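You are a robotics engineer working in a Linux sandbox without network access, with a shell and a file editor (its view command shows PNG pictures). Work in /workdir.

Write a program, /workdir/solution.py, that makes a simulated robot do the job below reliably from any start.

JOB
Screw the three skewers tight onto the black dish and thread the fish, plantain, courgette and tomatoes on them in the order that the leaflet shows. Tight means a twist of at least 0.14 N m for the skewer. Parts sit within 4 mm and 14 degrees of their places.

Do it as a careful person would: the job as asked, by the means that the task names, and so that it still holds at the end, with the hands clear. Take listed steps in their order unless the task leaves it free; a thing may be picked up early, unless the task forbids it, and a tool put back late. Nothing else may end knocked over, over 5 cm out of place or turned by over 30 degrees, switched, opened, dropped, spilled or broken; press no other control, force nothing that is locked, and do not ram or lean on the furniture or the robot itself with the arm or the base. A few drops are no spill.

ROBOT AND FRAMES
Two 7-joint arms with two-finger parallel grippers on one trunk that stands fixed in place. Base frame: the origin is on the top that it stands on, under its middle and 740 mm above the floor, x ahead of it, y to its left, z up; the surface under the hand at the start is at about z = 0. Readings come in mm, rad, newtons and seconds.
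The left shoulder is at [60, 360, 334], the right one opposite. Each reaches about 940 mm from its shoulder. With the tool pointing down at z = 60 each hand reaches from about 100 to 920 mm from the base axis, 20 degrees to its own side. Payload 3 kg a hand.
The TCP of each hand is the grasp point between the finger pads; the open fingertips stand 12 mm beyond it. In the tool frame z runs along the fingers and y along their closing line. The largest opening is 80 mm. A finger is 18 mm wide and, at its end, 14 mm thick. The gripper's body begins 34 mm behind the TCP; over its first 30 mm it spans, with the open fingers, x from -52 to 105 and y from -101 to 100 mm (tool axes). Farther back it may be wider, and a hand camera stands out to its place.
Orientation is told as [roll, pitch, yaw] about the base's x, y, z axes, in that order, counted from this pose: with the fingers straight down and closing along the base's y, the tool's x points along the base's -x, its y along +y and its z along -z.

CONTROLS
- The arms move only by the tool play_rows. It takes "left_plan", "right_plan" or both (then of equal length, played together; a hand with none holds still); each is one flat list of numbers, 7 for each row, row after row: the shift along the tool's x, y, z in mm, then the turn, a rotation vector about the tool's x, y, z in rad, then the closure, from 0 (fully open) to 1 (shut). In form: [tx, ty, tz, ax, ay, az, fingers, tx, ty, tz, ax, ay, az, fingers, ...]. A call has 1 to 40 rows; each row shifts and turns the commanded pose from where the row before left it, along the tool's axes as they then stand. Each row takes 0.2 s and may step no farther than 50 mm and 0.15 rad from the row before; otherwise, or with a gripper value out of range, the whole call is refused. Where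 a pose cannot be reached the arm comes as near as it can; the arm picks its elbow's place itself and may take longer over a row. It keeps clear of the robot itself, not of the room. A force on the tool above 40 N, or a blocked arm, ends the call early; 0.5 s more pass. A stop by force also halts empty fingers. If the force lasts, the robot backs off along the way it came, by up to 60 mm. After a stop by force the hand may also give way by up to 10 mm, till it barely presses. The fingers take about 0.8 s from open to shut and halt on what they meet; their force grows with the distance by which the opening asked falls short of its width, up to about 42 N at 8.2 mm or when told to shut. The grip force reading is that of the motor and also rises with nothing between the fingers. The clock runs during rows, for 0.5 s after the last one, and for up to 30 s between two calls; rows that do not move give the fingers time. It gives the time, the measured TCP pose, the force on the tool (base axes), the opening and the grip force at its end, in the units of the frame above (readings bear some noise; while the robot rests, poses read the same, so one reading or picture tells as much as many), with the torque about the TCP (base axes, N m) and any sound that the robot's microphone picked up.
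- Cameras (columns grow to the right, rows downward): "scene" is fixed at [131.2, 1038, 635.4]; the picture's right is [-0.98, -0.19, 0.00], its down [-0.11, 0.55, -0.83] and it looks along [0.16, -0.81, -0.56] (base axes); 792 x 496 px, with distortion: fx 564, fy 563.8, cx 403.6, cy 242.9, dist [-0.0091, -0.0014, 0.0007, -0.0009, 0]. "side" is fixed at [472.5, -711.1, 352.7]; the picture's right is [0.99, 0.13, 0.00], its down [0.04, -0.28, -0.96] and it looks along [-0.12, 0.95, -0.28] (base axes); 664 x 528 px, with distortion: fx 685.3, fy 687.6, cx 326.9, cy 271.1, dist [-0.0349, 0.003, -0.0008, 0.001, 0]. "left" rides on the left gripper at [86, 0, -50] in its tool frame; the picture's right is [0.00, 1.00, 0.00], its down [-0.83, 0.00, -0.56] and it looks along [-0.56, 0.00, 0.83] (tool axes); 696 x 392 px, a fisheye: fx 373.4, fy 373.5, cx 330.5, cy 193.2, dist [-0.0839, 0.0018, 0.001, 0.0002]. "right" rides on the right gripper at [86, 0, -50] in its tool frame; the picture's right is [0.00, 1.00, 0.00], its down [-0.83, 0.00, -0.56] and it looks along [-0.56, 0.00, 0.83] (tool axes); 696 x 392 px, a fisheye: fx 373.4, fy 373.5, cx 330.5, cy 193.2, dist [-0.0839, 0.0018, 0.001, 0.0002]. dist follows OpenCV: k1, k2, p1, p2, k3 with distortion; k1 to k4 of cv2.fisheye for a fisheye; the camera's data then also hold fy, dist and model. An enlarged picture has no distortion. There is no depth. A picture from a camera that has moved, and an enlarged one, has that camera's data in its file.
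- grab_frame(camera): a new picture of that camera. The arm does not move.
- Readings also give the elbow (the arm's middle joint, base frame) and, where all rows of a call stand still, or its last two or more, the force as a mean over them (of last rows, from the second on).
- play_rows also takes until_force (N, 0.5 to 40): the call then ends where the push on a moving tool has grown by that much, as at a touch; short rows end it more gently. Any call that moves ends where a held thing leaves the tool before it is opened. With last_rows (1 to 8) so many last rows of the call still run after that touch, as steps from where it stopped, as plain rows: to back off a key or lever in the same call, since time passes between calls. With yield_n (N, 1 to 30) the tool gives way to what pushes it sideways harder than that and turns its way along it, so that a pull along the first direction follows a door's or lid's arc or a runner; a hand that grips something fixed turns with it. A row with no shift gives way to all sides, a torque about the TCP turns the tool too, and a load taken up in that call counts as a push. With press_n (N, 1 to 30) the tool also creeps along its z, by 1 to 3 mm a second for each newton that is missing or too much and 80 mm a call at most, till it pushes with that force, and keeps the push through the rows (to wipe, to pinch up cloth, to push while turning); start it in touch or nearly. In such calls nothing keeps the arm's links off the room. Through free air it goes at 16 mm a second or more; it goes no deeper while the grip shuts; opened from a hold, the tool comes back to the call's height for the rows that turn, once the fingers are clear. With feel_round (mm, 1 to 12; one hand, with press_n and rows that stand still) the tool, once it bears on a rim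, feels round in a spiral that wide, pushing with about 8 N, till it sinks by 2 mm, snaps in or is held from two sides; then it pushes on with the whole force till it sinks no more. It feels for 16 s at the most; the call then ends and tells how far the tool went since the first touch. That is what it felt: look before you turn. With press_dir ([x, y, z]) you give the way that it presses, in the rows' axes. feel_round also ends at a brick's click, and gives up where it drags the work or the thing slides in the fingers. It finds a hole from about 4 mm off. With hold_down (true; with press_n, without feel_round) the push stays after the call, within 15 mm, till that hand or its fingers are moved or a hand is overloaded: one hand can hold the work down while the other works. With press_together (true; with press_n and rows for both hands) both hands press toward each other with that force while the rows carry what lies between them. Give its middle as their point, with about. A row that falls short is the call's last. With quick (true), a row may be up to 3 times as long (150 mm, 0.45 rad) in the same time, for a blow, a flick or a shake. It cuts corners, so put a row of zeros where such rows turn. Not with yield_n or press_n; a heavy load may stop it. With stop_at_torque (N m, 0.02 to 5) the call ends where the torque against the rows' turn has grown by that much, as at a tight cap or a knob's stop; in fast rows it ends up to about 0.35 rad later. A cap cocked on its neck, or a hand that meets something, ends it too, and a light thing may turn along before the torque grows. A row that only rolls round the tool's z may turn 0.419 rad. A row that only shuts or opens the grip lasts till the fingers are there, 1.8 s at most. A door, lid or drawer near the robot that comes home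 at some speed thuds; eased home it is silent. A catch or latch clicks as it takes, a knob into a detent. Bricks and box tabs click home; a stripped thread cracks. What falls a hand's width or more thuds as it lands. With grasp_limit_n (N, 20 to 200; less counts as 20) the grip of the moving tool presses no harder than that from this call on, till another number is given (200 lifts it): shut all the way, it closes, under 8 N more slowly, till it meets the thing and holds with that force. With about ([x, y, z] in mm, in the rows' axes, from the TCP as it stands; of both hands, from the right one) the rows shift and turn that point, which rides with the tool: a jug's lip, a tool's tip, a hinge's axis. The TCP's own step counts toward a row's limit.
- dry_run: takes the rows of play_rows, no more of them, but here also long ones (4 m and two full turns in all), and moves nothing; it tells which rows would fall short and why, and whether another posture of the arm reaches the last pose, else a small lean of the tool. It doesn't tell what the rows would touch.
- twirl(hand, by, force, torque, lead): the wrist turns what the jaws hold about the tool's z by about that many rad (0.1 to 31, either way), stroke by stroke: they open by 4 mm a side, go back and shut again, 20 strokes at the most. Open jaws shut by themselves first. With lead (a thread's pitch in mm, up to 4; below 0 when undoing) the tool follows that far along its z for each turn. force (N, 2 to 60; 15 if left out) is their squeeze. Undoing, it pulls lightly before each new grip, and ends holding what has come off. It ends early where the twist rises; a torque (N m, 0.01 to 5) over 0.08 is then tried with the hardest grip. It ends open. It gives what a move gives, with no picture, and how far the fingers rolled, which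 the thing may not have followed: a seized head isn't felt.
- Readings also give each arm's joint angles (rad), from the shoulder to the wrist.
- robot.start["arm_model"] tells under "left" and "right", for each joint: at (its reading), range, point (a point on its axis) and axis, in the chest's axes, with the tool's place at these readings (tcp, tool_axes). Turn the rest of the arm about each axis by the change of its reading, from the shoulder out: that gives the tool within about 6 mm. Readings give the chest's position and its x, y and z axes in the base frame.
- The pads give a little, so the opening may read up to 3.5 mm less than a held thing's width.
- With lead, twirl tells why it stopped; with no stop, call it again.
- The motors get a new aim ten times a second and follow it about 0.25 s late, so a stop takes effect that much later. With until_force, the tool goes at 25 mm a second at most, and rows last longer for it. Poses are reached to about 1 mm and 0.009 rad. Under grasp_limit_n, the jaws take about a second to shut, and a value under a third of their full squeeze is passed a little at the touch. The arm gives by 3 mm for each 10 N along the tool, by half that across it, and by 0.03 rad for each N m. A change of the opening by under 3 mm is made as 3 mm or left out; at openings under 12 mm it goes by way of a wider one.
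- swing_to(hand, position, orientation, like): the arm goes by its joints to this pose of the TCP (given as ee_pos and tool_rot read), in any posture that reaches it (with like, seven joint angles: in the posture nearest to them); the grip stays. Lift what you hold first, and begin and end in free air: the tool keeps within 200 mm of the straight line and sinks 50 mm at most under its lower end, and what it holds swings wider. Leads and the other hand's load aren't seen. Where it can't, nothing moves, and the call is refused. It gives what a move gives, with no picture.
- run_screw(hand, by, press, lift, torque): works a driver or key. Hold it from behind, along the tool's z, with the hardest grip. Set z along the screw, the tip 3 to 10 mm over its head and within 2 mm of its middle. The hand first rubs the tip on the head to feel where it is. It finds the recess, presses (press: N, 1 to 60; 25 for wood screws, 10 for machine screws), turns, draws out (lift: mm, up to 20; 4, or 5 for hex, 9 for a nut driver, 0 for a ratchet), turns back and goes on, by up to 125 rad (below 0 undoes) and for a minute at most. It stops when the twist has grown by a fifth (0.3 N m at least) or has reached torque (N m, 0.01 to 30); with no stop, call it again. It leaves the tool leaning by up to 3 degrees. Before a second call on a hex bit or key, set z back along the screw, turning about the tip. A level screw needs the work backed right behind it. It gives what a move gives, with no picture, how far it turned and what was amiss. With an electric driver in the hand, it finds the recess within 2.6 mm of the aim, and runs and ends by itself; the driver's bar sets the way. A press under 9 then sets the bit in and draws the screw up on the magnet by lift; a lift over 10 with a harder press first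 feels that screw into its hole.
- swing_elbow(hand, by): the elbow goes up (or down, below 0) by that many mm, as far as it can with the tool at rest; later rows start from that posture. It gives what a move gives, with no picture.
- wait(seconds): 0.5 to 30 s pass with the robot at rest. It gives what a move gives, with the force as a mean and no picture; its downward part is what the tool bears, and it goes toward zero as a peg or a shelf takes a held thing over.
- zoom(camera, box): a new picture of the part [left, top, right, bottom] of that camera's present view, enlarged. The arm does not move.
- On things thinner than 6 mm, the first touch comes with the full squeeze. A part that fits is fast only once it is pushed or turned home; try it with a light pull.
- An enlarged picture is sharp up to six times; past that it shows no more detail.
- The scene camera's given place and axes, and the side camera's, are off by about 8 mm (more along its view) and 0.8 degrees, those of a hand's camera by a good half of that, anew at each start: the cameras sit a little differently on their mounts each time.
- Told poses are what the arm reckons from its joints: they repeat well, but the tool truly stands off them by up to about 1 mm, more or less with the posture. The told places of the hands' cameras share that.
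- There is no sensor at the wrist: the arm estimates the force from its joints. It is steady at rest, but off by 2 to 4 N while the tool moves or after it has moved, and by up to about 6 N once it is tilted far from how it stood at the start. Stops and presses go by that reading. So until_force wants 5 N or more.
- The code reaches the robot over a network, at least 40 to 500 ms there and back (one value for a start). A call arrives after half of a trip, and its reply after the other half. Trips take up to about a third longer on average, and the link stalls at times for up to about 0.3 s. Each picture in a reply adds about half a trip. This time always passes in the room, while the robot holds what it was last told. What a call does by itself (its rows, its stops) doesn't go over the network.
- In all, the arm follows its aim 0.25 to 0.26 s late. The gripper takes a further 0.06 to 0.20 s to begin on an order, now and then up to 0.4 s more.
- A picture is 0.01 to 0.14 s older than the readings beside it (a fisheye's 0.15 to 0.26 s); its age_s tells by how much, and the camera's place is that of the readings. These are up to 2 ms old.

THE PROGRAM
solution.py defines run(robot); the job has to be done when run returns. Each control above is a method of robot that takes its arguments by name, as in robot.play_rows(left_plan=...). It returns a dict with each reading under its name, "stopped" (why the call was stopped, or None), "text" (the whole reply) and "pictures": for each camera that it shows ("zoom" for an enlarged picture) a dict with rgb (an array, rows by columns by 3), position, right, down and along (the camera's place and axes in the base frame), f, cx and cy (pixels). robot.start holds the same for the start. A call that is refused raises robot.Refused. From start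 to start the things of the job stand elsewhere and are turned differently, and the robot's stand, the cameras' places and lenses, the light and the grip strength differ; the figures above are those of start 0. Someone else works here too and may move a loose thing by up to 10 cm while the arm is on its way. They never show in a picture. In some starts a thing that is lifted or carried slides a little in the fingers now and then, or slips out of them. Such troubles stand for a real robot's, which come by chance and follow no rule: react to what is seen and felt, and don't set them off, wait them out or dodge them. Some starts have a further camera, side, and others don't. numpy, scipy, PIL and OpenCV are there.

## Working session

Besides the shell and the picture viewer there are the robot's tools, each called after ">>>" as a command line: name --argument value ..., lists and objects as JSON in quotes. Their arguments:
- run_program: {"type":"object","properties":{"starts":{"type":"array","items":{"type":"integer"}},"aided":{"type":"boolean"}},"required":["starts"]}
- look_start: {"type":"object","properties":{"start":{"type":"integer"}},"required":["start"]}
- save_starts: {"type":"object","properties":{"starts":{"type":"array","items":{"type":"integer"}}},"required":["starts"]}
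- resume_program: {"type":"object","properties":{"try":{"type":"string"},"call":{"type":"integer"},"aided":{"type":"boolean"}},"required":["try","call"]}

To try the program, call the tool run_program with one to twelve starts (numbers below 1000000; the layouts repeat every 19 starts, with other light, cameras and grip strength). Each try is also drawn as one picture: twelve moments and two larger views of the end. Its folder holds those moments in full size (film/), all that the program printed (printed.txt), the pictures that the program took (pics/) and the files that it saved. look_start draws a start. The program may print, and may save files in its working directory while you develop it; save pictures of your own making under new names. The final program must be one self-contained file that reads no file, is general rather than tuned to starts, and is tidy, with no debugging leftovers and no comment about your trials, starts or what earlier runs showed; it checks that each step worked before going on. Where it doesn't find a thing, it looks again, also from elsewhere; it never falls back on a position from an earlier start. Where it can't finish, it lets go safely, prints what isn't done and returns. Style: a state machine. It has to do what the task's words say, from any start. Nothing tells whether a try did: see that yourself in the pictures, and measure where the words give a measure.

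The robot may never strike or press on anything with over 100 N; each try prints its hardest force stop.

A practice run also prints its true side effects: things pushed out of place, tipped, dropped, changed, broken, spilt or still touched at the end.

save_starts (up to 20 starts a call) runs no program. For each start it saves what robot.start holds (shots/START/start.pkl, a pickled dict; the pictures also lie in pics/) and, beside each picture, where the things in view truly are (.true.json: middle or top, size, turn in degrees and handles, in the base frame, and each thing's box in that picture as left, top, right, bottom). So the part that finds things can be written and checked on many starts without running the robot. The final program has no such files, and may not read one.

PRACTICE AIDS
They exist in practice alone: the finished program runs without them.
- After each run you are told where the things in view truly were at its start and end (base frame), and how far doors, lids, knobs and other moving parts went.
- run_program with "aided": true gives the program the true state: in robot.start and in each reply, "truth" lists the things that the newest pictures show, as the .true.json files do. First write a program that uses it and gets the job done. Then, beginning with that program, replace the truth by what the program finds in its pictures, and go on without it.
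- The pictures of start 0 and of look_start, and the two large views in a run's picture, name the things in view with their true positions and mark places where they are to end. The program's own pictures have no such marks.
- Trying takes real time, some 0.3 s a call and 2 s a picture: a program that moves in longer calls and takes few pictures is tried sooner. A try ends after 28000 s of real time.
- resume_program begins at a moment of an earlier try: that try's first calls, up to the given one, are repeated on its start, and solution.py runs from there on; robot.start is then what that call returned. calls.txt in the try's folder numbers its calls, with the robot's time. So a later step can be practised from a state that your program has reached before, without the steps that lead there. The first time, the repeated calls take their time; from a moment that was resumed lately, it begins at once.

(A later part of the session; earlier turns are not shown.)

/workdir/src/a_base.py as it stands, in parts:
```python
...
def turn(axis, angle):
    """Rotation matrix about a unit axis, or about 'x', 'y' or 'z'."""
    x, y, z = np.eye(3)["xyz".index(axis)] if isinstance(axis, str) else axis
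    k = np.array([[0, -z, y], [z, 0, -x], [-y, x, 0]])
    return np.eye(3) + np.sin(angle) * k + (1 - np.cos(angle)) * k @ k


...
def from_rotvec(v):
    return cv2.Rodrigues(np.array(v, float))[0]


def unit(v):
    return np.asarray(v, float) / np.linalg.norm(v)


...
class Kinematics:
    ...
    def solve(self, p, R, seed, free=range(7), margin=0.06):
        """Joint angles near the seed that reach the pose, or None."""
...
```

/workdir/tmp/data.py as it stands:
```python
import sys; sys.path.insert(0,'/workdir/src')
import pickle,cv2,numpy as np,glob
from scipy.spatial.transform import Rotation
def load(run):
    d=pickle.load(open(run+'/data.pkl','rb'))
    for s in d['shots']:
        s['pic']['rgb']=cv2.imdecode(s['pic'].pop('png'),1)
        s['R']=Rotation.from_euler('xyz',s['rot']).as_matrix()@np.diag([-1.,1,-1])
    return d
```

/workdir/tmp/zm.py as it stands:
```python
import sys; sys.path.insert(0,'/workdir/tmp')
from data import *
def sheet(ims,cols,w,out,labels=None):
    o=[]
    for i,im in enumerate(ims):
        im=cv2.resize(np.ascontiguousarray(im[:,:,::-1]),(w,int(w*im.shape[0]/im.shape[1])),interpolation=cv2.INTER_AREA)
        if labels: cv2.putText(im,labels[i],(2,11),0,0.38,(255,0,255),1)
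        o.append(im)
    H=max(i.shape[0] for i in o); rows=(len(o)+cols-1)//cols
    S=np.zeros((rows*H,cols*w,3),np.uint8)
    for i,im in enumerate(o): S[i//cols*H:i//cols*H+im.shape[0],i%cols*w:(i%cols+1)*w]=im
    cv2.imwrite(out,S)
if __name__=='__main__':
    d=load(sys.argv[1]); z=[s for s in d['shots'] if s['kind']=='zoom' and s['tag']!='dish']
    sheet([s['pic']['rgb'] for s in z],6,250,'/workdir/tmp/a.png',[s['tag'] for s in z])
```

View /workdir/tmp/a.png

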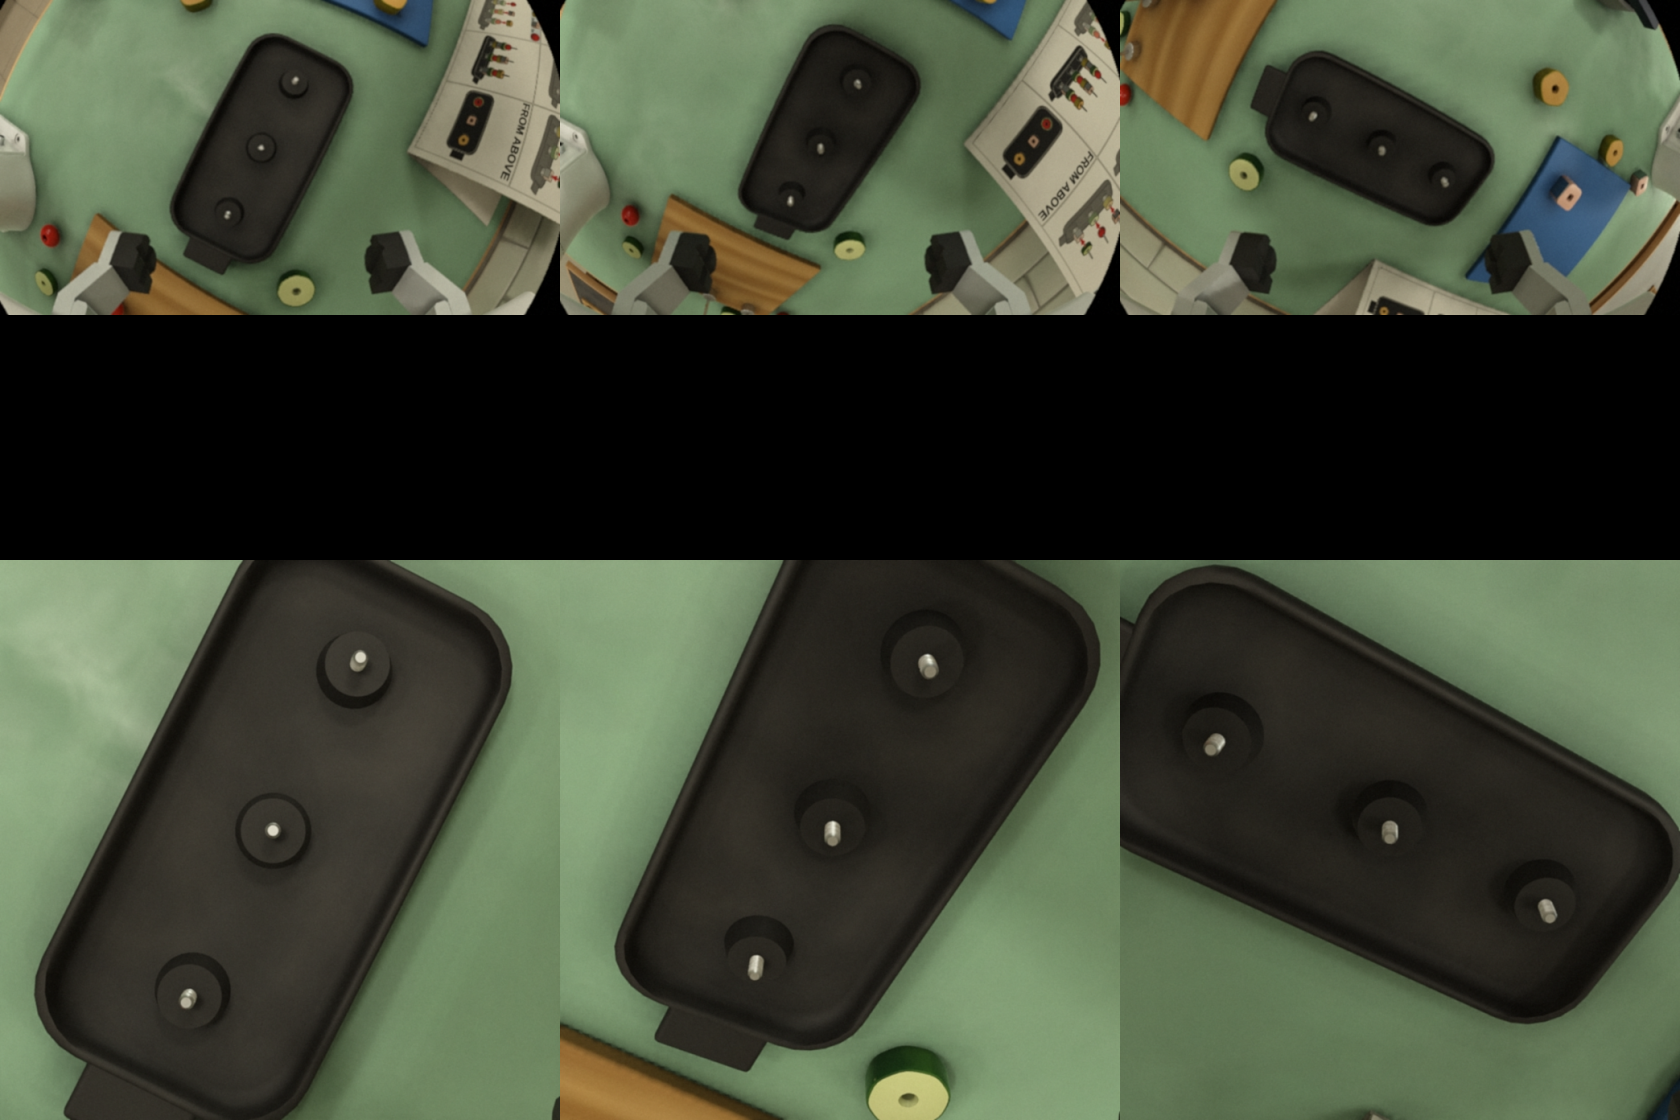

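```bash
cd /workdir; cat > src/c_view.py <<'EOF'
from a_base import *


class View:
    """A hand camera's picture, placed by the measured error of its mount."""

    def __init__(self, picture, tool, mount):
        self.rgb = picture["rgb"]
        self.told_eye = np.array(picture["position"], float)
        self.told_axes = np.column_stack([picture[k] for k in ("right", "down", "along")])
        self.focal = np.array([picture["f"], picture.get("fy", picture["f"])])
        self.middle = np.array([picture["cx"], picture["cy"]])
        self.fisheye = np.array(picture["dist"]) if picture.get("model") == "fisheye" else None
        self.tool = tool
        self.place(mount)

    def place(self, mount):
        self.eye = self.told_eye + self.tool @ mount[:3]
        self.axes = from_rotvec(self.tool @ mount[3:]) @ self.told_axes

    def pixels(self, points):
        local = (np.reshape(points, (-1, 3)) - self.eye) @ self.axes
        if self.fisheye is None:
            return local[:, :2] / np.maximum(local[:, 2:], 1) * self.focal + self.middle
        off = np.linalg.norm(local[:, :2], axis=1, keepdims=True) + 1e-9
        angle = np.minimum(np.arctan2(off, local[:, 2:]), 1.45)
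        bent = angle * np.polyval(np.r_[self.fisheye[::-1], 1], angle**2)
        return local[:, :2] / off * bent * self.focal + self.middle

    def local_rays(self, pixels):
        flat = (np.reshape(pixels, (-1, 2)) - self.middle) / self.focal
        if self.fisheye is not None:
            flat = cv2.fisheye.undistortPoints(flat[None], np.eye(3), self.fisheye)[0]
        rays = np.c_[flat, np.ones(len(flat))]
        return rays / np.linalg.norm(rays, axis=1, keepdims=True)

    def at_height(self, pixels, z):
        rays = self.local_rays(pixels) @ self.axes.T
        return self.eye + rays * (z - self.eye[2]) / np.minimum(rays[:, 2:], -0.05)


class Outline:
    """The rim of a patch in a view, to be compared with a convex body."""

    def __init__(self, view, patch, most=160):
        rows, cols = np.nonzero(patch[:, 1:] != patch[:, :-1])
        across = np.c_[cols + 0.5, rows]
        rows, cols = np.nonzero(patch[1:] != patch[:-1])
        pixels = np.r_[across, np.c_[cols, rows + 0.5]]
        self.pixels = pixels[np.random.default_rng(0).permutation(len(pixels))[:most]]
        self.view = view
        rays = view.local_rays(self.pixels)
        ahead = unit(rays.mean(axis=0))
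        side = unit(np.cross([0, 1, 0], ahead))
        self.facing = np.column_stack([side, np.cross(ahead, side), ahead])
        rays = rays @ self.facing
        self.flat = rays[:, :2] / rays[:, 2:]

    def misfit(self, vertices):
        """How many mm each point of the rim lies outside the body's silhouette."""
        local = (vertices - self.view.eye) @ (self.view.axes @ self.facing)
        flat = local[:, :2] / local[:, 2:]
        hull = flat[cv2.convexHull(np.float32(flat * 1000), returnPoints=False)[:, 0]]
        edges = np.roll(hull, -1, axis=0) - hull
        normals = edges[:, ::-1] * [1, -1] / (np.linalg.norm(edges, axis=1, keepdims=True) + 1e-12)
        return (self.flat @ normals.T - (hull * normals).sum(axis=1)).max(axis=1) * local[:, 2].mean()
EOF
cat > tmp/dishfit.py <<'EOF'
import sys; sys.path.insert(0,'/workdir/tmp')
from zm import *
from c_view import *
from scipy import ndimage
def table_colour(rgb):
    p=rgb[::3,::3].reshape(-1,3).astype(float); m=(p[:,1]>1.08*p[:,0])&(p[:,1]>1.03*p[:,2])&(p[:,1]>50)
    return np.median(p[m],axis=0)
def rr(L,W,r,z,n=7):
    o=[]
    for k,(sx,sy) in enumerate(((1,1),(-1,1),(-1,-1),(1,-1))):
        a=np.linspace(0,np.pi/2,n)+k*np.pi/2
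        o.append(np.c_[sx*(L/2-r)+r*np.cos(a),sy*(W/2-r)+r*np.sin(a),np.full(n,z)])
    return np.vstack(o)
sets=[]
for r in sorted(glob.glob('runs/01[45]_*')):
    d=load(r); t=[t for t in d['truth'] if t['name']=='skewer dish'][0]; a=np.radians(t['yaw'])
    x0=np.array([t['centre'][0]-12*np.cos(a),t['centre'][1]-12*np.sin(a),a])
    for h in('left','right'):
        O=[]
        for s in d['shots']:
            if s['tag']=='dish' and s['hand']==h and s['kind']==h:
                v=View(s['pic'],s['R'],np.zeros(6)); T=table_colour(v.rgb)
                f=v.rgb.astype(float); m=(f[:,:,1]<0.55*T[1])&(f[:,:,2]<0.6*T[1])
                m=cv2.morphologyEx(m.astype(np.uint8),cv2.MORPH_OPEN,np.ones((3,3)))
                n,lab=cv2.connectedComponents(m); u=v.pixels([x0[0]+30*np.cos(a),x0[1]+30*np.sin(a),10])[0].astype(int)
                m=ndimage.binary_fill_holes(lab==lab[u[1],u[0]])
                O.append(Outline(v,m,300))
        sets.append((r,h,x0,O))
def body(sh): return np.r_[rr(*sh[:4]),rr(sh[4],sh[5],sh[6],0)]
def res(x,O,B):
    V=B@turn('z',x[2]).T+[x[0],x[1],0]; o=[]
    for k in O: k.view.place(x[3:9]); o.append(k.misfit(V)-x[9])
    return np.concatenate(o)
sh=np.array([235,120,28,20,225,110,24.]); X=[np.r_[s[2],np.zeros(7)] for s in sets]
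sc=[1,1,.01,1,1,1,.004,.004,.004,1]
for it in range(4):
    B=body(sh)
    for i,s in enumerate(sets):
        X[i]=least_squares(res,X[i],args=(s[3],B),loss='cauchy',f_scale=[3,1,.5,.5][it],x_scale=sc).x
    # joint gauss-newton on shape via schur
    H=np.zeros((7,7)); g=np.zeros(7)
    for i,s in enumerate(sets):
        r0=res(X[i],s[3],B); w=1/np.sqrt(1+(r0/.5)**2)**2
        Jx=np.column_stack([(res(X[i]+np.eye(10)[k]*sc[k]*.05,s[3],B)-r0)/.05 for k in range(10)])*w[:,None]
        Js=np.column_stack([(res(X[i],s[3],body(sh+np.eye(7)[k]*.2))-r0)/.2 for k in range(7)])*w[:,None]
        Js-=Jx@np.linalg.lstsq(Jx,Js,rcond=None)[0]; H+=Js.T@Js; g+=Js.T@(r0*w)
    H[0,0]+=1e5
    sh-=np.linalg.solve(H+np.eye(7)*.5,g); print(sh.round(2))
for i,s in enumerate(sets):
    r0=res(X[i],s[3],body(sh)); x=X[i]
    print(s[0][-7:],s[1],len(s[3]),'dxy',(x[:2]-s[2][:2]).round(1),'dyaw %.2f'%np.degrees(x[2]-s[2][2]),'mount',x[3:6].round(1),np.degrees(x[6:9]).round(2),'swell %.2f'%x[9],'mad %.2f'%np.median(abs(r0)),[round(float(np.median(abs(k.misfit(body(sh)@turn('z',x[2]).T+[x[0],x[1],0])-x[9]))),2) for k in s[3]])
pickle.dump({(s[0],s[1]):X[i] for i,s in enumerate(sets)},open('tmp/cal.pkl','wb'))
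EOF
time python tmp/dishfit.py
```

```text
[235.   119.62  28.31  19.61 224.94 110.72  24.13]
[235.   119.26  28.66  18.98 225.   111.03  24.05]
[235.   119.15  29.03  18.62 225.14 111.32  23.98]
[235.   119.08  29.35  18.35 225.11 111.64  24.08]
start20 left 6 dxy [ 0.8 -0. ] dyaw 0.52 mount [  1.5   5.  -12.4] [1.22 0.06 0.9 ] swell -0.01 mad 1.03 [0.71, 2.25, 0.94, 1.95, 1.84, 0.63]
start20 right 6 dxy [ 0.3 -0. ] dyaw 0.54 mount [ 6.2 -4.4  5.5] [-0.31 -0.67 -0.41] swell 0.12 mad 0.60 [0.57, 1.26, 0.41, 0.4, 0.59, 2.75]
start21 left 6 dxy [ 1. -8.] dyaw 2.62 mount [-30.3  -8.5  24.9] [-0.03  2.09 -2.32] swell -7.64 mad 2.05 [0.44, 4.71, 10.14, 0.93, 6.85, 1.54]
start21 right 6 dxy [ 2.2 -0.2] dyaw -3.94 mount [ -7.6  10.2 -23.8] [-1.09  2.04  4.31] swell 5.03 mad 1.48 [1.95, 1.72, 1.61, 1.22, 0.73, 1.32]
start22 left 6 dxy [-0.6 -9.4] dyaw -0.76 mount [-32.6  -2.8  33.1] [-1.24  1.92 -0.23] swell -8.76 mad 1.53 [0.9, 0.59, 14.07, 0.36, 1.81, 19.42]
start22 right 3 dxy [ 2.8 -2.8] dyaw -13.15 mount [-50.   15.4 -16.6] [-4.28  8.76 13.84] swell 0.64 mad 0.67 [0.91, 0.38, 1.35]
start26 left 5 dxy [ -0.2 -25.7] dyaw -7.27 mount [-80.5   3.8  75.3] [-2.46  7.07  5.54] swell -20.33 mad 4.34 [5.73, 5.16, 4.53, 2.29, 4.08]
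start26 right 3 dxy [ 4.9 -2.2] dyaw 28.51 mount [-80.3 -22.7  20.1] [  8.31  10.46 -27.31] swell -9.24 mad 1.36 [2.57, 0.91, 1.19]
start27 left 6 dxy [ 3.1 -9.2] dyaw 1.89 mount [-35.9   1.3  28.4] [ 0.    1.92 -1.24] swell -8.11 mad 0.82 [0.35, 1.44, 0.48, 0.77, 1.53, 1.77]
start27 right 6 dxy [1.1 0.2] dyaw -1.32 mount [-4.6  4.7 -4. ] [-0.04  0.56  1.62] swell 1.21 mad 0.53 [0.23, 1.75, 1.57, 0.4, 0.47, 1.1]
start30 left 6 dxy [ 0.  -0.3] dyaw -0.35 mount [ 0.4 -6.6  0.8] [-1.19 -0.39 -0.76] swell 0.14 mad 1.15 [0.56, 1.93, 0.78, 1.65, 1.37, 1.46]
start30 right 6 dxy [  1.8 -11. ] dyaw -4.71 mount [-45.9   1.4  19.1] [-2.76  5.02  4.37] swell -7.54 mad 1.40 [1.07, 0.72, 1.11, 0.35, 3.19, 2.73]
start32 left 3 dxy [ 2.8 -8.9] dyaw 0.40 mount [-53.4  30.7  17.4] [4.32 7.18 2.86] swell -8.13 mad 1.25 [0.48, 3.64, 1.49]
start32 right 6 dxy [-2.5 -8.4] dyaw -36.99 mount [-64.4  55.6  23.3] [-6.3   4.82 36.76] swell -6.83 mad 3.38 [16.32, 5.68, 0.54, 7.29, 1.69, 1.6]
start36 left 5 dxy [  4.3 -17.4] dyaw 1.42 mount [-38.4  -4.   48. ] [ 0.44  1.12 -2.06] swell -8.61 mad 4.03 [2.49, 6.32, 3.51, 4.44, 4.51]
start36 right 3 dxy [ 7.4 -9.2] dyaw 23.94 mount [-83.5  -8.1  44.1] [  8.5    8.92 -22.83] swell -13.50 mad 2.80 [0.74, 3.12, 4.85]
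start37 left 6 dxy [10.9 -0.7] dyaw -4.68 mount [-33.6   6.4  43.8] [-0.61  1.64  4.6 ] swell -8.92 mad 1.13 [0.87, 0.97, 0.66, 15.68, 0.7, 0.82]
start37 right 6 dxy [10.4  1. ] dyaw 1.81 mount [-35.   -7.2  24.3] [-0.39  2.26 -2.69] swell -8.69 mad 0.75 [0.53, 1.58, 0.78, 0.41, 0.93, 0.78]
start38 left 5 dxy [ 2.1 -9. ] dyaw 0.85 mount [-29.1   0.3  38.6] [-0.27  1.46 -1.26] swell -8.53 mad 0.74 [0.41, 0.71, 0.7, 1.34, 2.57]
start38 right 5 dxy [  2.1 -10.3] dyaw -5.47 mount [-30.9  13.4  30.3] [-0.49  1.94  5.38] swell -4.08 mad 0.95 [1.76, 0.5, 1.65, 1.81, 0.86]
real	0m13.089s
user	0m19.710s
sys	0m0.219s
```

```bash
cd /workdir; cat > tmp/t1.py <<'EOF'
src=open('/workdir/tmp/dishfit.py').read().split('for it in range(4)')[0]
exec(src)
ims=[]
for s in (sets[2],sets[8]):
  for k in s[3]:
    im=k.view.rgb.copy(); x=s[2]; V=body(sh)@turn('z',x[2]).T+[x[0],x[1],0]
    for u in k.pixels: cv2.circle(im,tuple(u.astype(int)),1,(255,0,255),-1)
    for u in k.view.pixels(V[:28]): cv2.circle(im,tuple(u.astype(int)),2,(255,255,0),-1)
    ims.append(im)
sheet(ims,3,500,'tmp/a.png')
EOF
python tmp/t1.py
```

```text
(no output)
```

View /workdir/tmp/a.png

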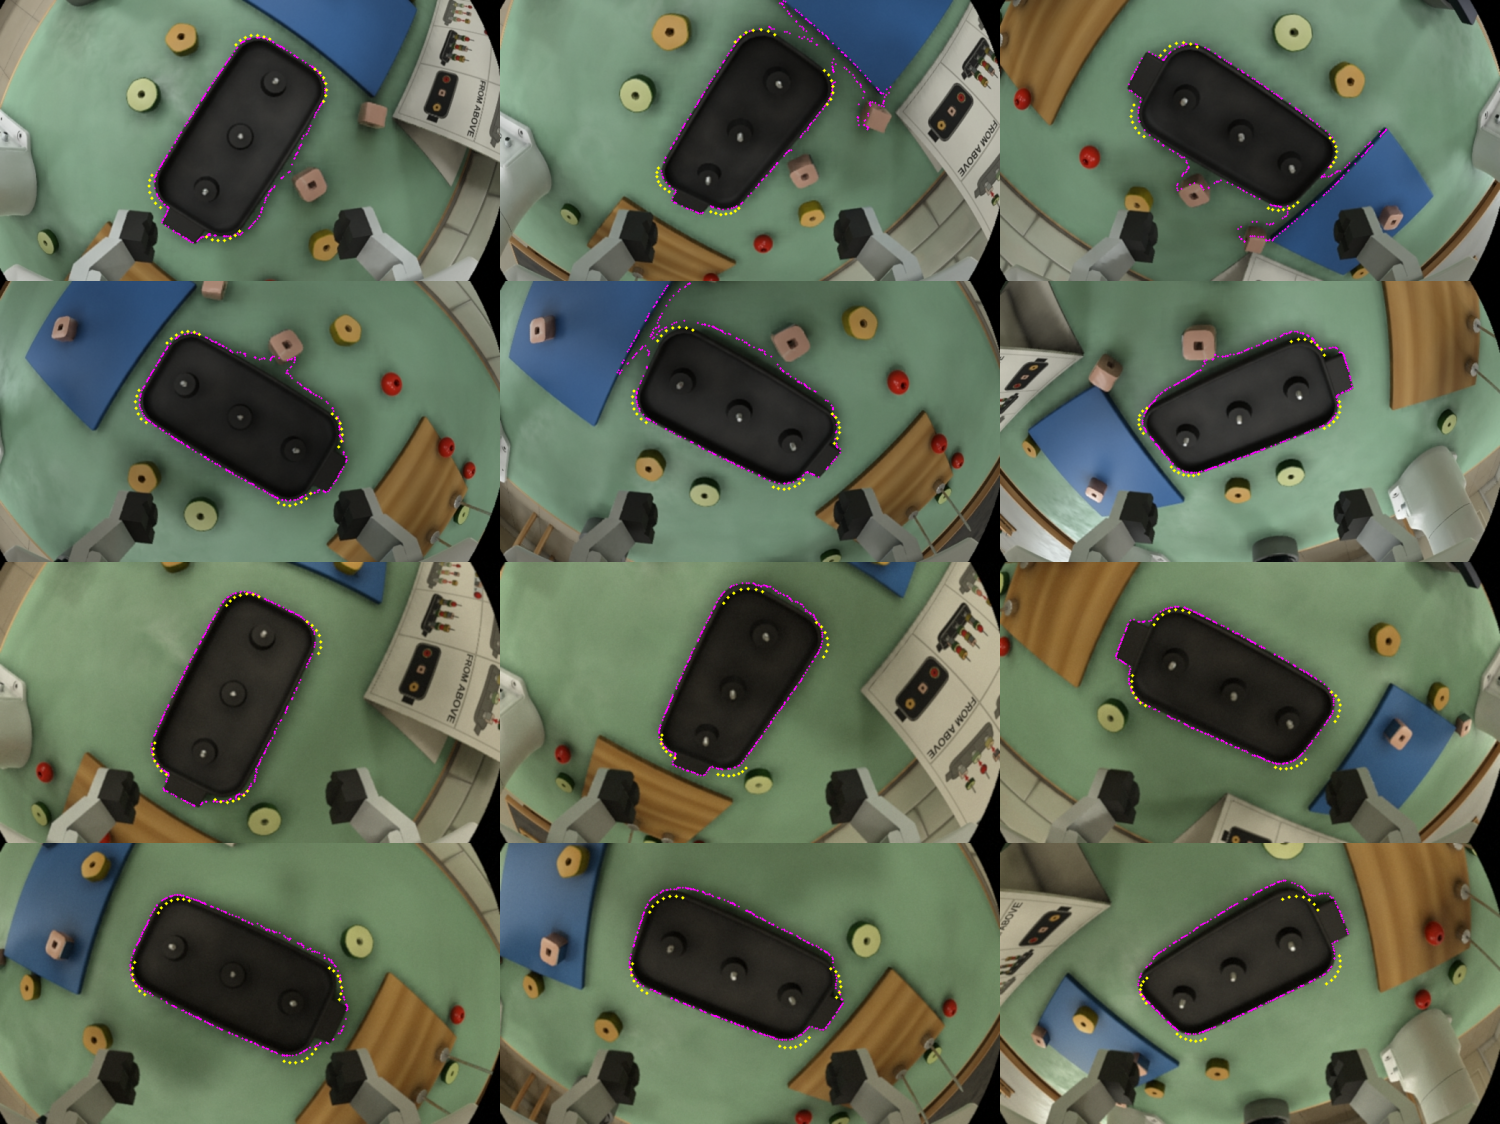

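```bash
cd /workdir; python -c "import matplotlib; print(matplotlib.__version__)"; cat > tmp/col.py <<'EOF'
import sys; sys.path.insert(0,'/workdir/tmp')
from zm import *
def table_colour(rgb):
    p=rgb[::3,::3].reshape(-1,3).astype(float); m=(p[:,1]>1.08*p[:,0])&(p[:,1]>1.03*p[:,2])&(p[:,1]>50)
    return np.median(p[m],axis=0)
H={}
for r in sorted(glob.glob('runs/01[45]_*')):
    d=load(r)
    for h in('left','right'):
        T=np.mean([table_colour(s['pic']['rgb']) for s in d['shots'] if s['tag']=='survey' and s['hand']==h],axis=0)
        print(r[-7:],h,T.round(),np.log(T[[0,2]]/T[1]).round(3),end=' | ')
        for s in d['shots']:
            if s['hand']==h and s['kind']=='zoom':
                k=s['tag'].split()[0]; im=cv2.GaussianBlur(s['pic']['rgb'].astype(np.float32),(0,0),1.5)
                if k!='dish': im=im[190:510,190:510]
                f=im[::2,::2].reshape(-1,3)/T+0.02; f=f[f.max(axis=1)>0.12]
                c=f/f.sum(axis=1,keepdims=True)
                x=c[:,0]-c[:,1]; y=c[:,2]
                H[k]=H.get(k,0)+np.histogram2d(y,x,bins=(300,500),range=((0,0.6),(-0.3,0.7)))[0]
    print()
ims=[]
for k,h in H.items():
    im=cv2.applyColorMap((np.log1p(h)/np.log(30000)*255).clip(0,255).astype(np.uint8),cv2.COLORMAP_TURBO)
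    for x in range(0,500,50): im[::3,x]=255; cv2.putText(im,'%.1f'%(x/500-.3),(x+2,295),0,.35,(255,255,255))
    for y in range(0,300,50): im[y,::3]=255; cv2.putText(im,'%.1f'%(y/500),(2,y+10),0,.35,(255,255,255))
    ims.append(im[:,:,::-1])
sheet(ims,2,750,'tmp/a.png',list(H))
EOF
python tmp/col.py
```

```text
start20 left [ 99. 114.  84.] [-0.145 -0.316] | start20 right [116. 136. 100.] [-0.159 -0.307] | 
start21 left [118. 148. 122.] [-0.223 -0.19 ] | start21 right [116. 142. 112.] [-0.201 -0.241] | 
start22 left [119. 142. 114.] [-0.177 -0.224] | start22 right [112. 134. 107.] [-0.175 -0.225] | 
start26 left [111. 142. 119.] [-0.243 -0.173] | start26 right [122. 150. 124.] [-0.199 -0.183] | 
start27 left [120. 145. 108.] [-0.185 -0.29 ] | start27 right [139. 168. 128.] [-0.187 -0.269] | 
start30 left [129. 156. 120.] [-0.193 -0.27 ] | start30 right [146. 166. 125.] [-0.132 -0.284] | 
start32 left [127. 146. 112.] [-0.143 -0.269] | start32 right [124. 143. 110.] [-0.147 -0.262] | 
start36 left [134. 154. 113.] [-0.14  -0.306] | start36 right [136. 162. 120.] [-0.176 -0.301] | 
start37 left [100. 128. 106.] [-0.247 -0.189] | start37 right [114. 144. 119.] [-0.237 -0.194] | 
start38 left [132. 154. 122.] [-0.154 -0.236] | start38 right [144. 162. 130.] [-0.121 -0.227] | Traceback (most recent call last):
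  File "<string>", line 1, in <module>
    import matplotlib; print(matplotlib.__version__)
    ^^^^^^^^^^^^^^^^^
ModuleNotFoundError: No module named 'matplotlib'
```

View /workdir/tmp/a.png

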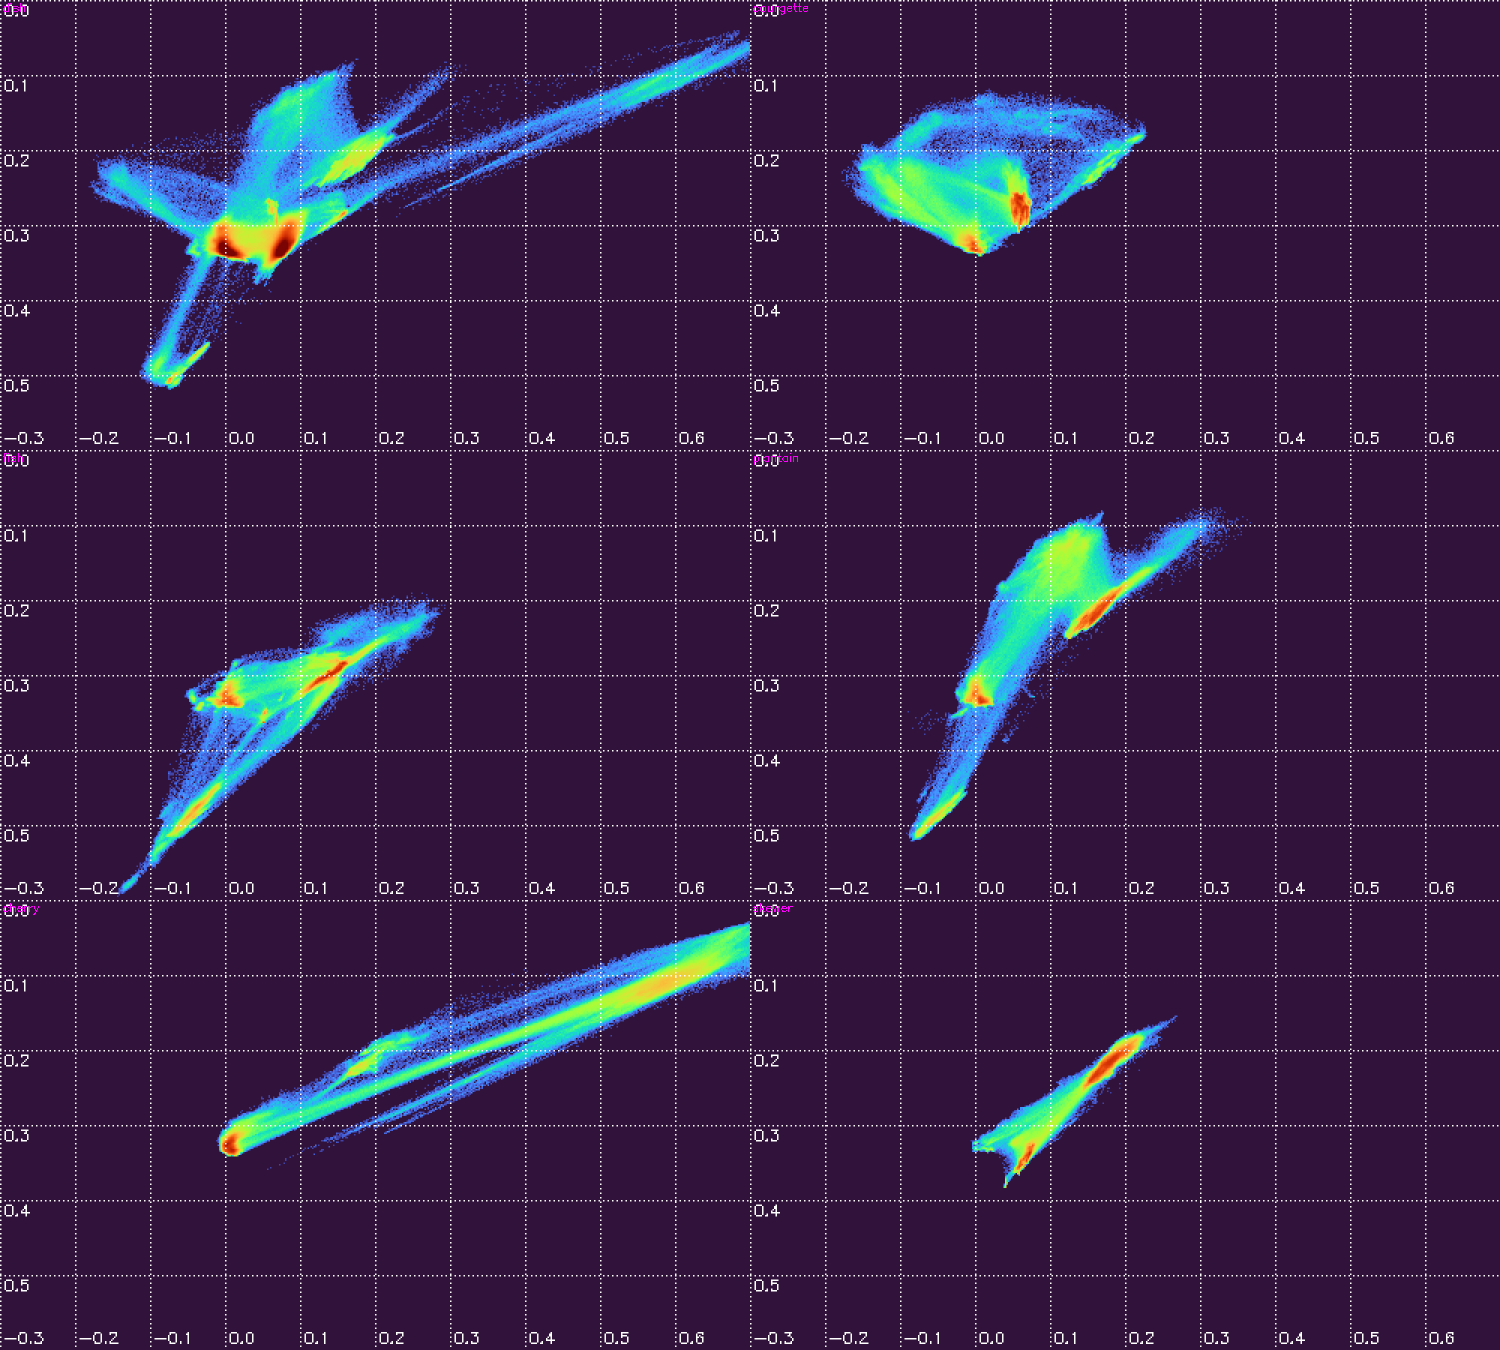

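```bash
cd /workdir
cat > tmp/dishfit.py <<'EOF'
import sys; sys.path.insert(0,'/workdir/tmp')
from zm import *
from c_view import *
from scipy import ndimage
def table_colour(rgb):
    p=rgb[::3,::3].reshape(-1,3).astype(float); m=(p[:,1]>1.08*p[:,0])&(p[:,1]>1.03*p[:,2])&(p[:,1]>50)
    return np.median(p[m],axis=0)
def rr(L,W,r,z,n=7):
    o=[]
    for k,(sx,sy) in enumerate(((1,1),(-1,1),(-1,-1),(1,-1))):
        a=np.linspace(0,np.pi/2,n)+k*np.pi/2
        o.append(np.c_[sx*(L/2-r)+r*np.cos(a),sy*(W/2-r)+r*np.sin(a),np.full(n,z)])
    return np.vstack(o)
sets=[]; KIND=sys.argv[1]
for r in sorted(glob.glob('runs/01[45]_*')):
    d=load(r); t=[t for t in d['truth'] if t['name']=='skewer dish'][0]; a=np.radians(t['yaw'])
    x0=np.array([t['centre'][0]-12*np.cos(a),t['centre'][1]-12*np.sin(a),a])
    for h in('left','right'):
        O=[]; T=np.mean([table_colour(s['pic']['rgb']) for s in d['shots'] if s['tag']=='survey' and s['hand']==h],axis=0)
        for s in d['shots']:
            if s['tag']=='dish' and s['hand']==h and (s['kind']==h)==(KIND=='frame'):
                v=View(s['pic'],s['R'],np.zeros(6))
                f=cv2.GaussianBlur(v.rgb.astype(np.float32),(0,0),0.8)/T+0.02; S=f.sum(axis=2); x=(f[...,0]-f[...,1])/S; y=f[...,2]/S
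                lev=np.median(S[abs(x)<0.02])
                m=(S<0.5*lev)&(x>0.03)&(x<0.14)&(y>0.27)&(y<0.4)|(S<0.2*lev)
                m=cv2.morphologyEx(m.astype(np.uint8),cv2.MORPH_OPEN,np.ones((3,3)))
                n,lab=cv2.connectedComponents(m); u=v.pixels([x0[0]+30*np.cos(a),x0[1]+30*np.sin(a),10])[0].astype(int)
                m=ndimage.binary_fill_holes(lab==lab[u[1],u[0]])
                O.append(Outline(v,m,300))
        sets.append((r,h,x0,O))
def body(sh): return [np.r_[rr(*sh[:4]),rr(sh[4],sh[5],sh[6],0)],np.r_[rr(40,sh[8],2,sh[9]),rr(40,sh[8],2,sh[9]-4)]+[sh[7]-20,0,0]]
def res(x,O,B):
    V=[b@turn('z',x[2]).T+[x[0],x[1],0] for b in B]; o=[]
    for k in O: k.view.place(x[3:9]); o.append(np.minimum(k.misfit(V[0]),k.misfit(V[1]))-x[9])
    return np.concatenate(o)
sh=np.array([235,120,28,20,225,110,24.,141.5,50,18]); X=[np.r_[s[2],np.zeros(7)] for s in sets]
sc=[1,1,.01,1,1,1,.004,.004,.004,1]; N=len(sh)
pri=lambda x: x[3:]/np.array([5,5,5,.008,.008,.008,.5])
for it in range(5):
    B=body(sh)
    for i,s in enumerate(sets):
        X[i]=least_squares(lambda x:np.r_[res(x,s[3],B),pri(x)*.5],X[i],loss='cauchy',f_scale=[3,1,.5,.5,.5][it],x_scale=sc).x
    H=np.zeros((N,N)); g=np.zeros(N)
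    for i,s in enumerate(sets):
        r0=res(X[i],s[3],B); w=1/np.sqrt(1+(r0/.5)**2)
        Jx=np.column_stack([(res(X[i]+np.eye(10)[k]*sc[k]*.05,s[3],B)-r0)/.05 for k in range(10)])*w[:,None]
        Js=np.column_stack([(res(X[i],s[3],body(sh+np.eye(N)[k]*.2))-r0)/.2 for k in range(N)])*w[:,None]
        Js-=Jx@np.linalg.lstsq(Jx,Js,rcond=None)[0]; H+=Js.T@Js; g+=Js.T@(r0*w)
    H[1,1]+=1e5
    sh-=np.linalg.solve(H+np.eye(N)*.5,g); print(sh.round(2))
for i,s in enumerate(sets):
    r0=res(X[i],s[3],body(sh)); x=X[i]
    print(s[0][-7:],s[1],len(s[3]),'dxy',(x[:2]-s[2][:2]).round(1),'dyaw %.2f'%np.degrees(x[2]-s[2][2]),'mount',x[3:6].round(1),np.degrees(x[6:9]).round(2),'swell %.2f'%x[9],'mad',[round(float(np.median(abs(res(x,[k],body(sh))))),2) for k in s[3]])
pickle.dump({(s[0],s[1]):X[i] for i,s in enumerate(sets)},open('tmp/cal_%s.pkl'%KIND,'wb'))
EOF
export OMP_NUM_THREADS=1; time python tmp/dishfit.py frame
```

```text
[234.51 120.    29.71  17.45 224.45 113.6   25.5  141.02  49.56  16.33]
[233.98 120.    30.41  16.71 224.9  114.95  26.45 140.57  49.63  15.9 ]
[233.5  120.    30.78  16.56 225.21 115.77  27.1  140.22  49.93  15.77]
[233.05 120.    31.01  16.63 225.94 116.31  27.93 139.93  50.29  15.77]
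[232.61 120.    31.18  16.78 226.82 116.64  28.77 139.66  50.65  15.82]
start20 left 6 dxy [0.6 0.4] dyaw 1.17 mount [-1.1 -0.2 -7.9] [0.7  0.16 0.04] swell -1.60 mad [0.38, 0.68, 0.23, 0.38, 0.34, 0.3]
start20 right 6 dxy [-0.3  0. ] dyaw 0.46 mount [-0.3 -3.   8.3] [-0.17  0.11 -0.21] swell -1.84 mad [0.24, 0.27, 0.31, 0.26, 0.25, 0.37]
start21 left 6 dxy [-0.6  1.5] dyaw 1.30 mount [-1.1 -8.3 -3.4] [-0.39  0.25 -1.34] swell -1.48 mad [0.28, 0.31, 0.25, 0.27, 0.53, 0.42]
start21 right 6 dxy [-0.6  1. ] dyaw -0.04 mount [-2.3  7.9 -0.2] [ 0.39 -0.33  0.76] swell -1.37 mad [0.4, 0.36, 0.36, 0.26, 0.27, 0.63]
start22 left 6 dxy [-0.5 -0.4] dyaw 0.17 mount [-5.4  0.5  4.8] [-0.13  0.31 -0.89] swell -1.69 mad [0.31, 0.31, 0.2, 0.5, 0.77, 0.33]
start22 right 3 dxy [-0.3  0.3] dyaw -0.82 mount [-10.6   3.2   7.6] [-0.22  1.15  1.13] swell -1.55 mad [0.33, 0.3, 0.23]
start26 left 5 dxy [-0.3  0.5] dyaw 0.42 mount [-7.1 -1.8  7.2] [ 0.36  0.34 -1.  ] swell -1.62 mad [0.32, 0.34, 0.37, 0.35, 0.34]
start26 right 3 dxy [-0.2  0.5] dyaw 1.72 mount [-5.2 -2.5  9. ] [ 0.97  0.02 -2.48] swell -1.78 mad [0.24, 0.27, 0.49]
start27 left 6 dxy [1.2 0.3] dyaw 2.31 mount [-7.8  1.5  1.3] [ 0.33  0.01 -1.84] swell -1.77 mad [0.21, 0.84, 0.41, 0.26, 0.4, 0.45]
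start27 right 6 dxy [0.4 0.6] dyaw -0.09 mount [-8.7  0.9  3.2] [-0.    0.68  0.25] swell -1.32 mad [0.62, 0.3, 0.46, 0.29, 0.32, 0.56]
start30 left 6 dxy [ 0.  -0.1] dyaw -0.03 mount [-4.7 -1.8  4.1] [-0.49  0.26 -0.6 ] swell -1.78 mad [0.32, 0.5, 0.28, 0.3, 0.59, 0.27]
start30 right 6 dxy [-0.7 -0.9] dyaw -0.47 mount [-3.8  3.8  2.3] [-0.11  0.15  0.35] swell -1.51 mad [0.29, 0.35, 0.58, 0.41, 0.29, 0.65]
start32 left 3 dxy [-0.5 -0.2] dyaw 0.54 mount [-0.1  0.7 -1.5] [-0.16  0.21 -0.62] swell -1.39 mad [0.25, 0.23, 0.3]
start32 right 6 dxy [ 0.4 -0.5] dyaw -0.62 mount [-1.2  2.8  5.9] [-0.1  -0.33  1.  ] swell -1.27 mad [0.25, 0.28, 0.34, 0.26, 0.33, 0.42]
start36 left 5 dxy [0.7 0.4] dyaw 0.10 mount [-3.2 -2.7  0.7] [-0.18  0.24 -0.68] swell -0.96 mad [0.28, 0.31, 0.26, 0.35, 0.27]
start36 right 3 dxy [0.9 1.5] dyaw 2.05 mount [-13.    2.6  10.9] [ 0.91 -0.03 -1.72] swell -1.60 mad [0.22, 0.23, 0.53]
start37 left 6 dxy [ 0.2 -0.4] dyaw -0.26 mount [-6.1 -2.2 14.2] [-0.04  0.17  0.2 ] swell -1.43 mad [0.38, 0.31, 0.27, 0.26, 0.22, 0.36]
start37 right 6 dxy [0.3 0.3] dyaw -0.80 mount [-2.7  1.  -2.9] [-0.17 -0.3   0.23] swell -1.69 mad [0.24, 0.29, 0.25, 0.32, 0.28, 0.4]
start38 left 5 dxy [1.1 0.4] dyaw -0.21 mount [-2.7 -2.7 10.6] [-1.12  0.12 -0.83] swell -1.72 mad [0.25, 0.33, 0.37, 0.3, 0.65]
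start38 right 5 dxy [-0.4  0.3] dyaw -1.65 mount [-7.7  5.9  7.3] [-0.13  0.69  1.52] swell -0.98 mad [0.32, 0.49, 0.29, 0.29, 0.41]
real	0m15.827s
user	0m15.663s
sys	0m0.184s
```

```bash
cd /workdir; python - <<'EOF'
s=open('tmp/dishfit.py').read()
s=s.replace("if s['tag']=='dish' and s['hand']==h and (s['kind']==h)==(KIND=='frame'):","if s['hand']==h and (s['tag']=='dish' and (KIND=='all' or (s['kind']==h)==(KIND=='frame')) or s['tag']=='survey' and abs(s['p'][1]-x0[1])<330):")
s=s.replace("-x[9])\n    return np.concatenate(o)","-(x[9]*(k.view.eye[2]/280) if k.view.fisheye is not None else 0))\n    return np.r_[np.concatenate(o)*.2,x[3:]/np.array([4,4,4,.007,.007,.007,.5])*.25]")
s=s.replace("lambda x:np.r_[res(x,s[3],B),pri(x)*.5]","lambda x:res(x,s[3],B)").replace("loss='cauchy',f_scale=[3,1,.5,.5,.5][it]","loss=rho([3,1,.5,.5,.5,.5][it]*.2)")
s=s.replace("w=1/np.sqrt(1+(r0/.5)**2)","w=1/np.sqrt(1+(r0/.1)**2); w[-7:]=1").replace("H[1,1]+=1e5","").replace("np.eye(N)*.5","np.eye(N)*.02").replace("range(5):","range(6):")
s=s.replace("sh=np.array([235,120,28,20,225,110,24.,141.5,50,18])","""def rho(c):
    def f(z):
        t=1+z/c**2; o=np.array([c*c*np.log(t),1/t,0*t]); o[0,-7:]=z[-7:]; o[1,-7:]=1; return o
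    return f
sh=np.array([230,117,30,18,222,112,26.,139,48,16])""")
s=s.replace("np.median(abs(res(x,[k],body(sh))))","5*np.median(abs(res(x,[k],body(sh))))")
open('tmp/dishfit.py','w').write(s)
EOF
export OMP_NUM_THREADS=1; time python tmp/dishfit.py all
```

```text
[231.94 118.26  30.18  17.29 224.96 113.84  26.67 139.81  48.45  15.85]
[233.05 118.94  30.26  16.96 226.14 114.91  26.73 140.32  48.69  15.79]
[233.71 119.31  30.3   16.82 226.82 115.59  26.76 140.64  48.83  15.77]
[234.02 119.48  30.31  16.76 227.39 115.97  26.87 140.8   48.89  15.76]
[234.21 119.58  30.33  16.73 227.91 116.22  27.   140.9   48.92  15.75]
[234.33 119.63  30.34  16.73 228.28 116.39  27.05 140.96  48.94  15.75]
start20 left 13 dxy [0.6 0.4] dyaw 0.67 mount [  1.3  -2.9 -11. ] [0.04 0.13 0.38] swell -0.71 mad [0.42, 0.87, 0.68, 0.58, 0.16, 0.42, 0.12, 0.55, 0.62, 0.67, 0.26, 0.54, 0.38]
start20 right 13 dxy [-0. -0.] dyaw 0.31 mount [ 2.3 -4.2  3.6] [-0.44  0.23 -0.12] swell -0.50 mad [0.41, 0.26, 0.19, 0.41, 0.44, 0.34, 0.17, 0.36, 0.3, 0.46, 0.18, 0.4, 0.63]
start21 left 13 dxy [-0.7  1.4] dyaw 0.36 mount [ 2.1 -5.8 -5.3] [-0.44 -0.   -0.32] swell -0.70 mad [0.54, 0.37, 0.63, 0.58, 0.18, 0.31, 0.81, 0.39, 0.35, 0.78, 0.46, 0.27, 0.78]
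start21 right 13 dxy [-0.5  0.9] dyaw 0.45 mount [ 1.1  3.8 -2.1] [ 0.06 -0.57  0.02] swell -0.54 mad [0.48, 0.35, 0.28, 0.42, 0.13, 0.56, 0.31, 0.71, 0.29, 0.85, 0.39, 0.4, 0.89]
start22 left 13 dxy [-0.6 -0.3] dyaw -0.08 mount [-1.7  2.2  2.1] [ 0.08  0.09 -0.5 ] swell -0.58 mad [0.61, 0.48, 0.23, 0.51, 0.33, 0.33, 0.2, 0.32, 0.51, 1.24, 0.71, 0.61, 0.48]
start22 right 7 dxy [-0.4  0.4] dyaw -0.19 mount [-3.5  1.5  7.3] [-0.11  0.16  0.4 ] swell -0.40 mad [0.4, 0.27, 0.1, 0.41, 0.27, 0.49, 0.23]
start26 left 10 dxy [-0.2  0.6] dyaw -0.33 mount [-4.1 -0.5  4.2] [ 0.25  0.25 -0.27] swell -0.58 mad [0.6, 0.29, 0.64, 0.2, 0.41, 0.33, 0.39, 0.25, 0.44, 0.63]
start26 right 8 dxy [-0.4  0.4] dyaw -0.13 mount [-2.  -0.9  4.7] [ 0.22  0.07 -0.66] swell -0.42 mad [0.52, 0.56, 0.35, 0.11, 0.42, 0.22, 0.32, 0.58]
start27 left 13 dxy [1.  0.1] dyaw 0.66 mount [-4.2  1.4 -1.5] [-0.43 -0.23 -0.45] swell -0.73 mad [0.49, 0.49, 0.14, 1.39, 0.35, 0.51, 0.38, 0.42, 0.44, 0.73, 0.2, 0.41, 0.64]
start27 right 13 dxy [0.2 0.7] dyaw -1.39 mount [-5.5  5.3  1.7] [0.07 0.41 1.74] swell -0.56 mad [0.34, 0.84, 0.49, 0.33, 0.35, 1.04, 0.12, 0.4, 0.43, 0.32, 0.35, 0.37, 0.65]
start30 left 13 dxy [ 0.1 -0.1] dyaw -0.39 mount [-1.6 -1.8  0.9] [-0.63  0.13 -0.3 ] swell -0.65 mad [0.4, 0.24, 0.38, 0.96, 0.22, 0.31, 0.56, 0.39, 0.39, 0.8, 0.61, 0.44, 1.0]
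start30 right 13 dxy [-0.7 -0.7] dyaw -0.64 mount [0.3 1.6 0.5] [-0.46 -0.21  0.28] swell -0.67 mad [0.4, 0.42, 0.29, 0.45, 0.18, 0.59, 0.6, 0.37, 0.4, 0.67, 0.51, 0.5, 0.75]
start32 left 8 dxy [-0.6 -0.5] dyaw -0.08 mount [ 5.8  1.3 -2.3] [-0.37 -0.52  0.03] swell -0.46 mad [0.63, 0.33, 0.39, 0.18, 0.33, 0.26, 0.4, 0.65]
start32 right 12 dxy [ 0.3 -0.5] dyaw -0.41 mount [1.5 1.7 3.8] [-0.12 -0.44  0.77] swell -0.49 mad [0.36, 0.46, 0.4, 0.23, 0.56, 0.24, 0.44, 0.34, 0.54, 0.39, 0.39, 0.63]
start36 left 10 dxy [0.8 0.5] dyaw -0.42 mount [-1.  -1.7 -0.9] [-0.25  0.14 -0.18] swell -0.41 mad [0.43, 0.22, 0.72, 0.32, 0.36, 0.37, 0.41, 0.15, 0.46, 0.52]
start36 right 8 dxy [0.9 1.2] dyaw 0.10 mount [-8.8 -1.4  7.9] [-0.57 -0.25 -0.37] swell -0.26 mad [0.47, 0.32, 0.37, 0.15, 1.45, 0.17, 0.55, 0.39]
start37 left 13 dxy [ 0.2 -0.3] dyaw 0.11 mount [-4.4 -2.3 11.8] [ 0.17  0.2  -0.02] swell -0.74 mad [0.44, 0.42, 0.32, 0.41, 0.27, 0.5, 0.47, 0.3, 0.31, 0.46, 0.31, 0.46, 0.21]
start37 right 13 dxy [0.1 0.4] dyaw -1.48 mount [-1.2  1.3 -6.3] [-0.5  -0.14  0.92] swell -0.85 mad [0.98, 0.49, 0.2, 0.47, 0.35, 0.26, 0.24, 0.32, 0.32, 0.35, 0.35, 0.72, 0.35]
start38 left 12 dxy [1.  0.3] dyaw -0.31 mount [ 0.3 -1.3  6.9] [-0.9   0.05 -0.62] swell -0.48 mad [0.64, 0.53, 0.25, 0.17, 0.32, 0.36, 0.41, 0.22, 0.37, 0.27, 1.03, 0.3]
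start38 right 10 dxy [-0.5  0.3] dyaw -0.72 mount [-5.2  3.9  6.7] [0.09 0.47 0.57] swell -0.56 mad [0.36, 0.15, 0.69, 0.3, 0.45, 0.35, 0.5, 0.29, 0.32, 0.92]
real	0m53.007s
user	0m52.678s
sys	0m0.307s
```

```bash
cd /workdir
python - <<'EOF'
import sys; sys.path.insert(0,'tmp')
from zm import *
ims=[];lab=[]
for r in sorted(glob.glob('runs/01[45]_*')):
    d=load(r)
    for s in d['shots']:
        if s['kind']=='zoom' and s['tag'].startswith('fish'): ims.append(s['pic']['rgb'][110:590,110:590]); lab.append(r[-2:]+s['tag'][10:])
sheet(ims,10,170,'tmp/a.png',lab)
EOF
```

```text
(no output)
```

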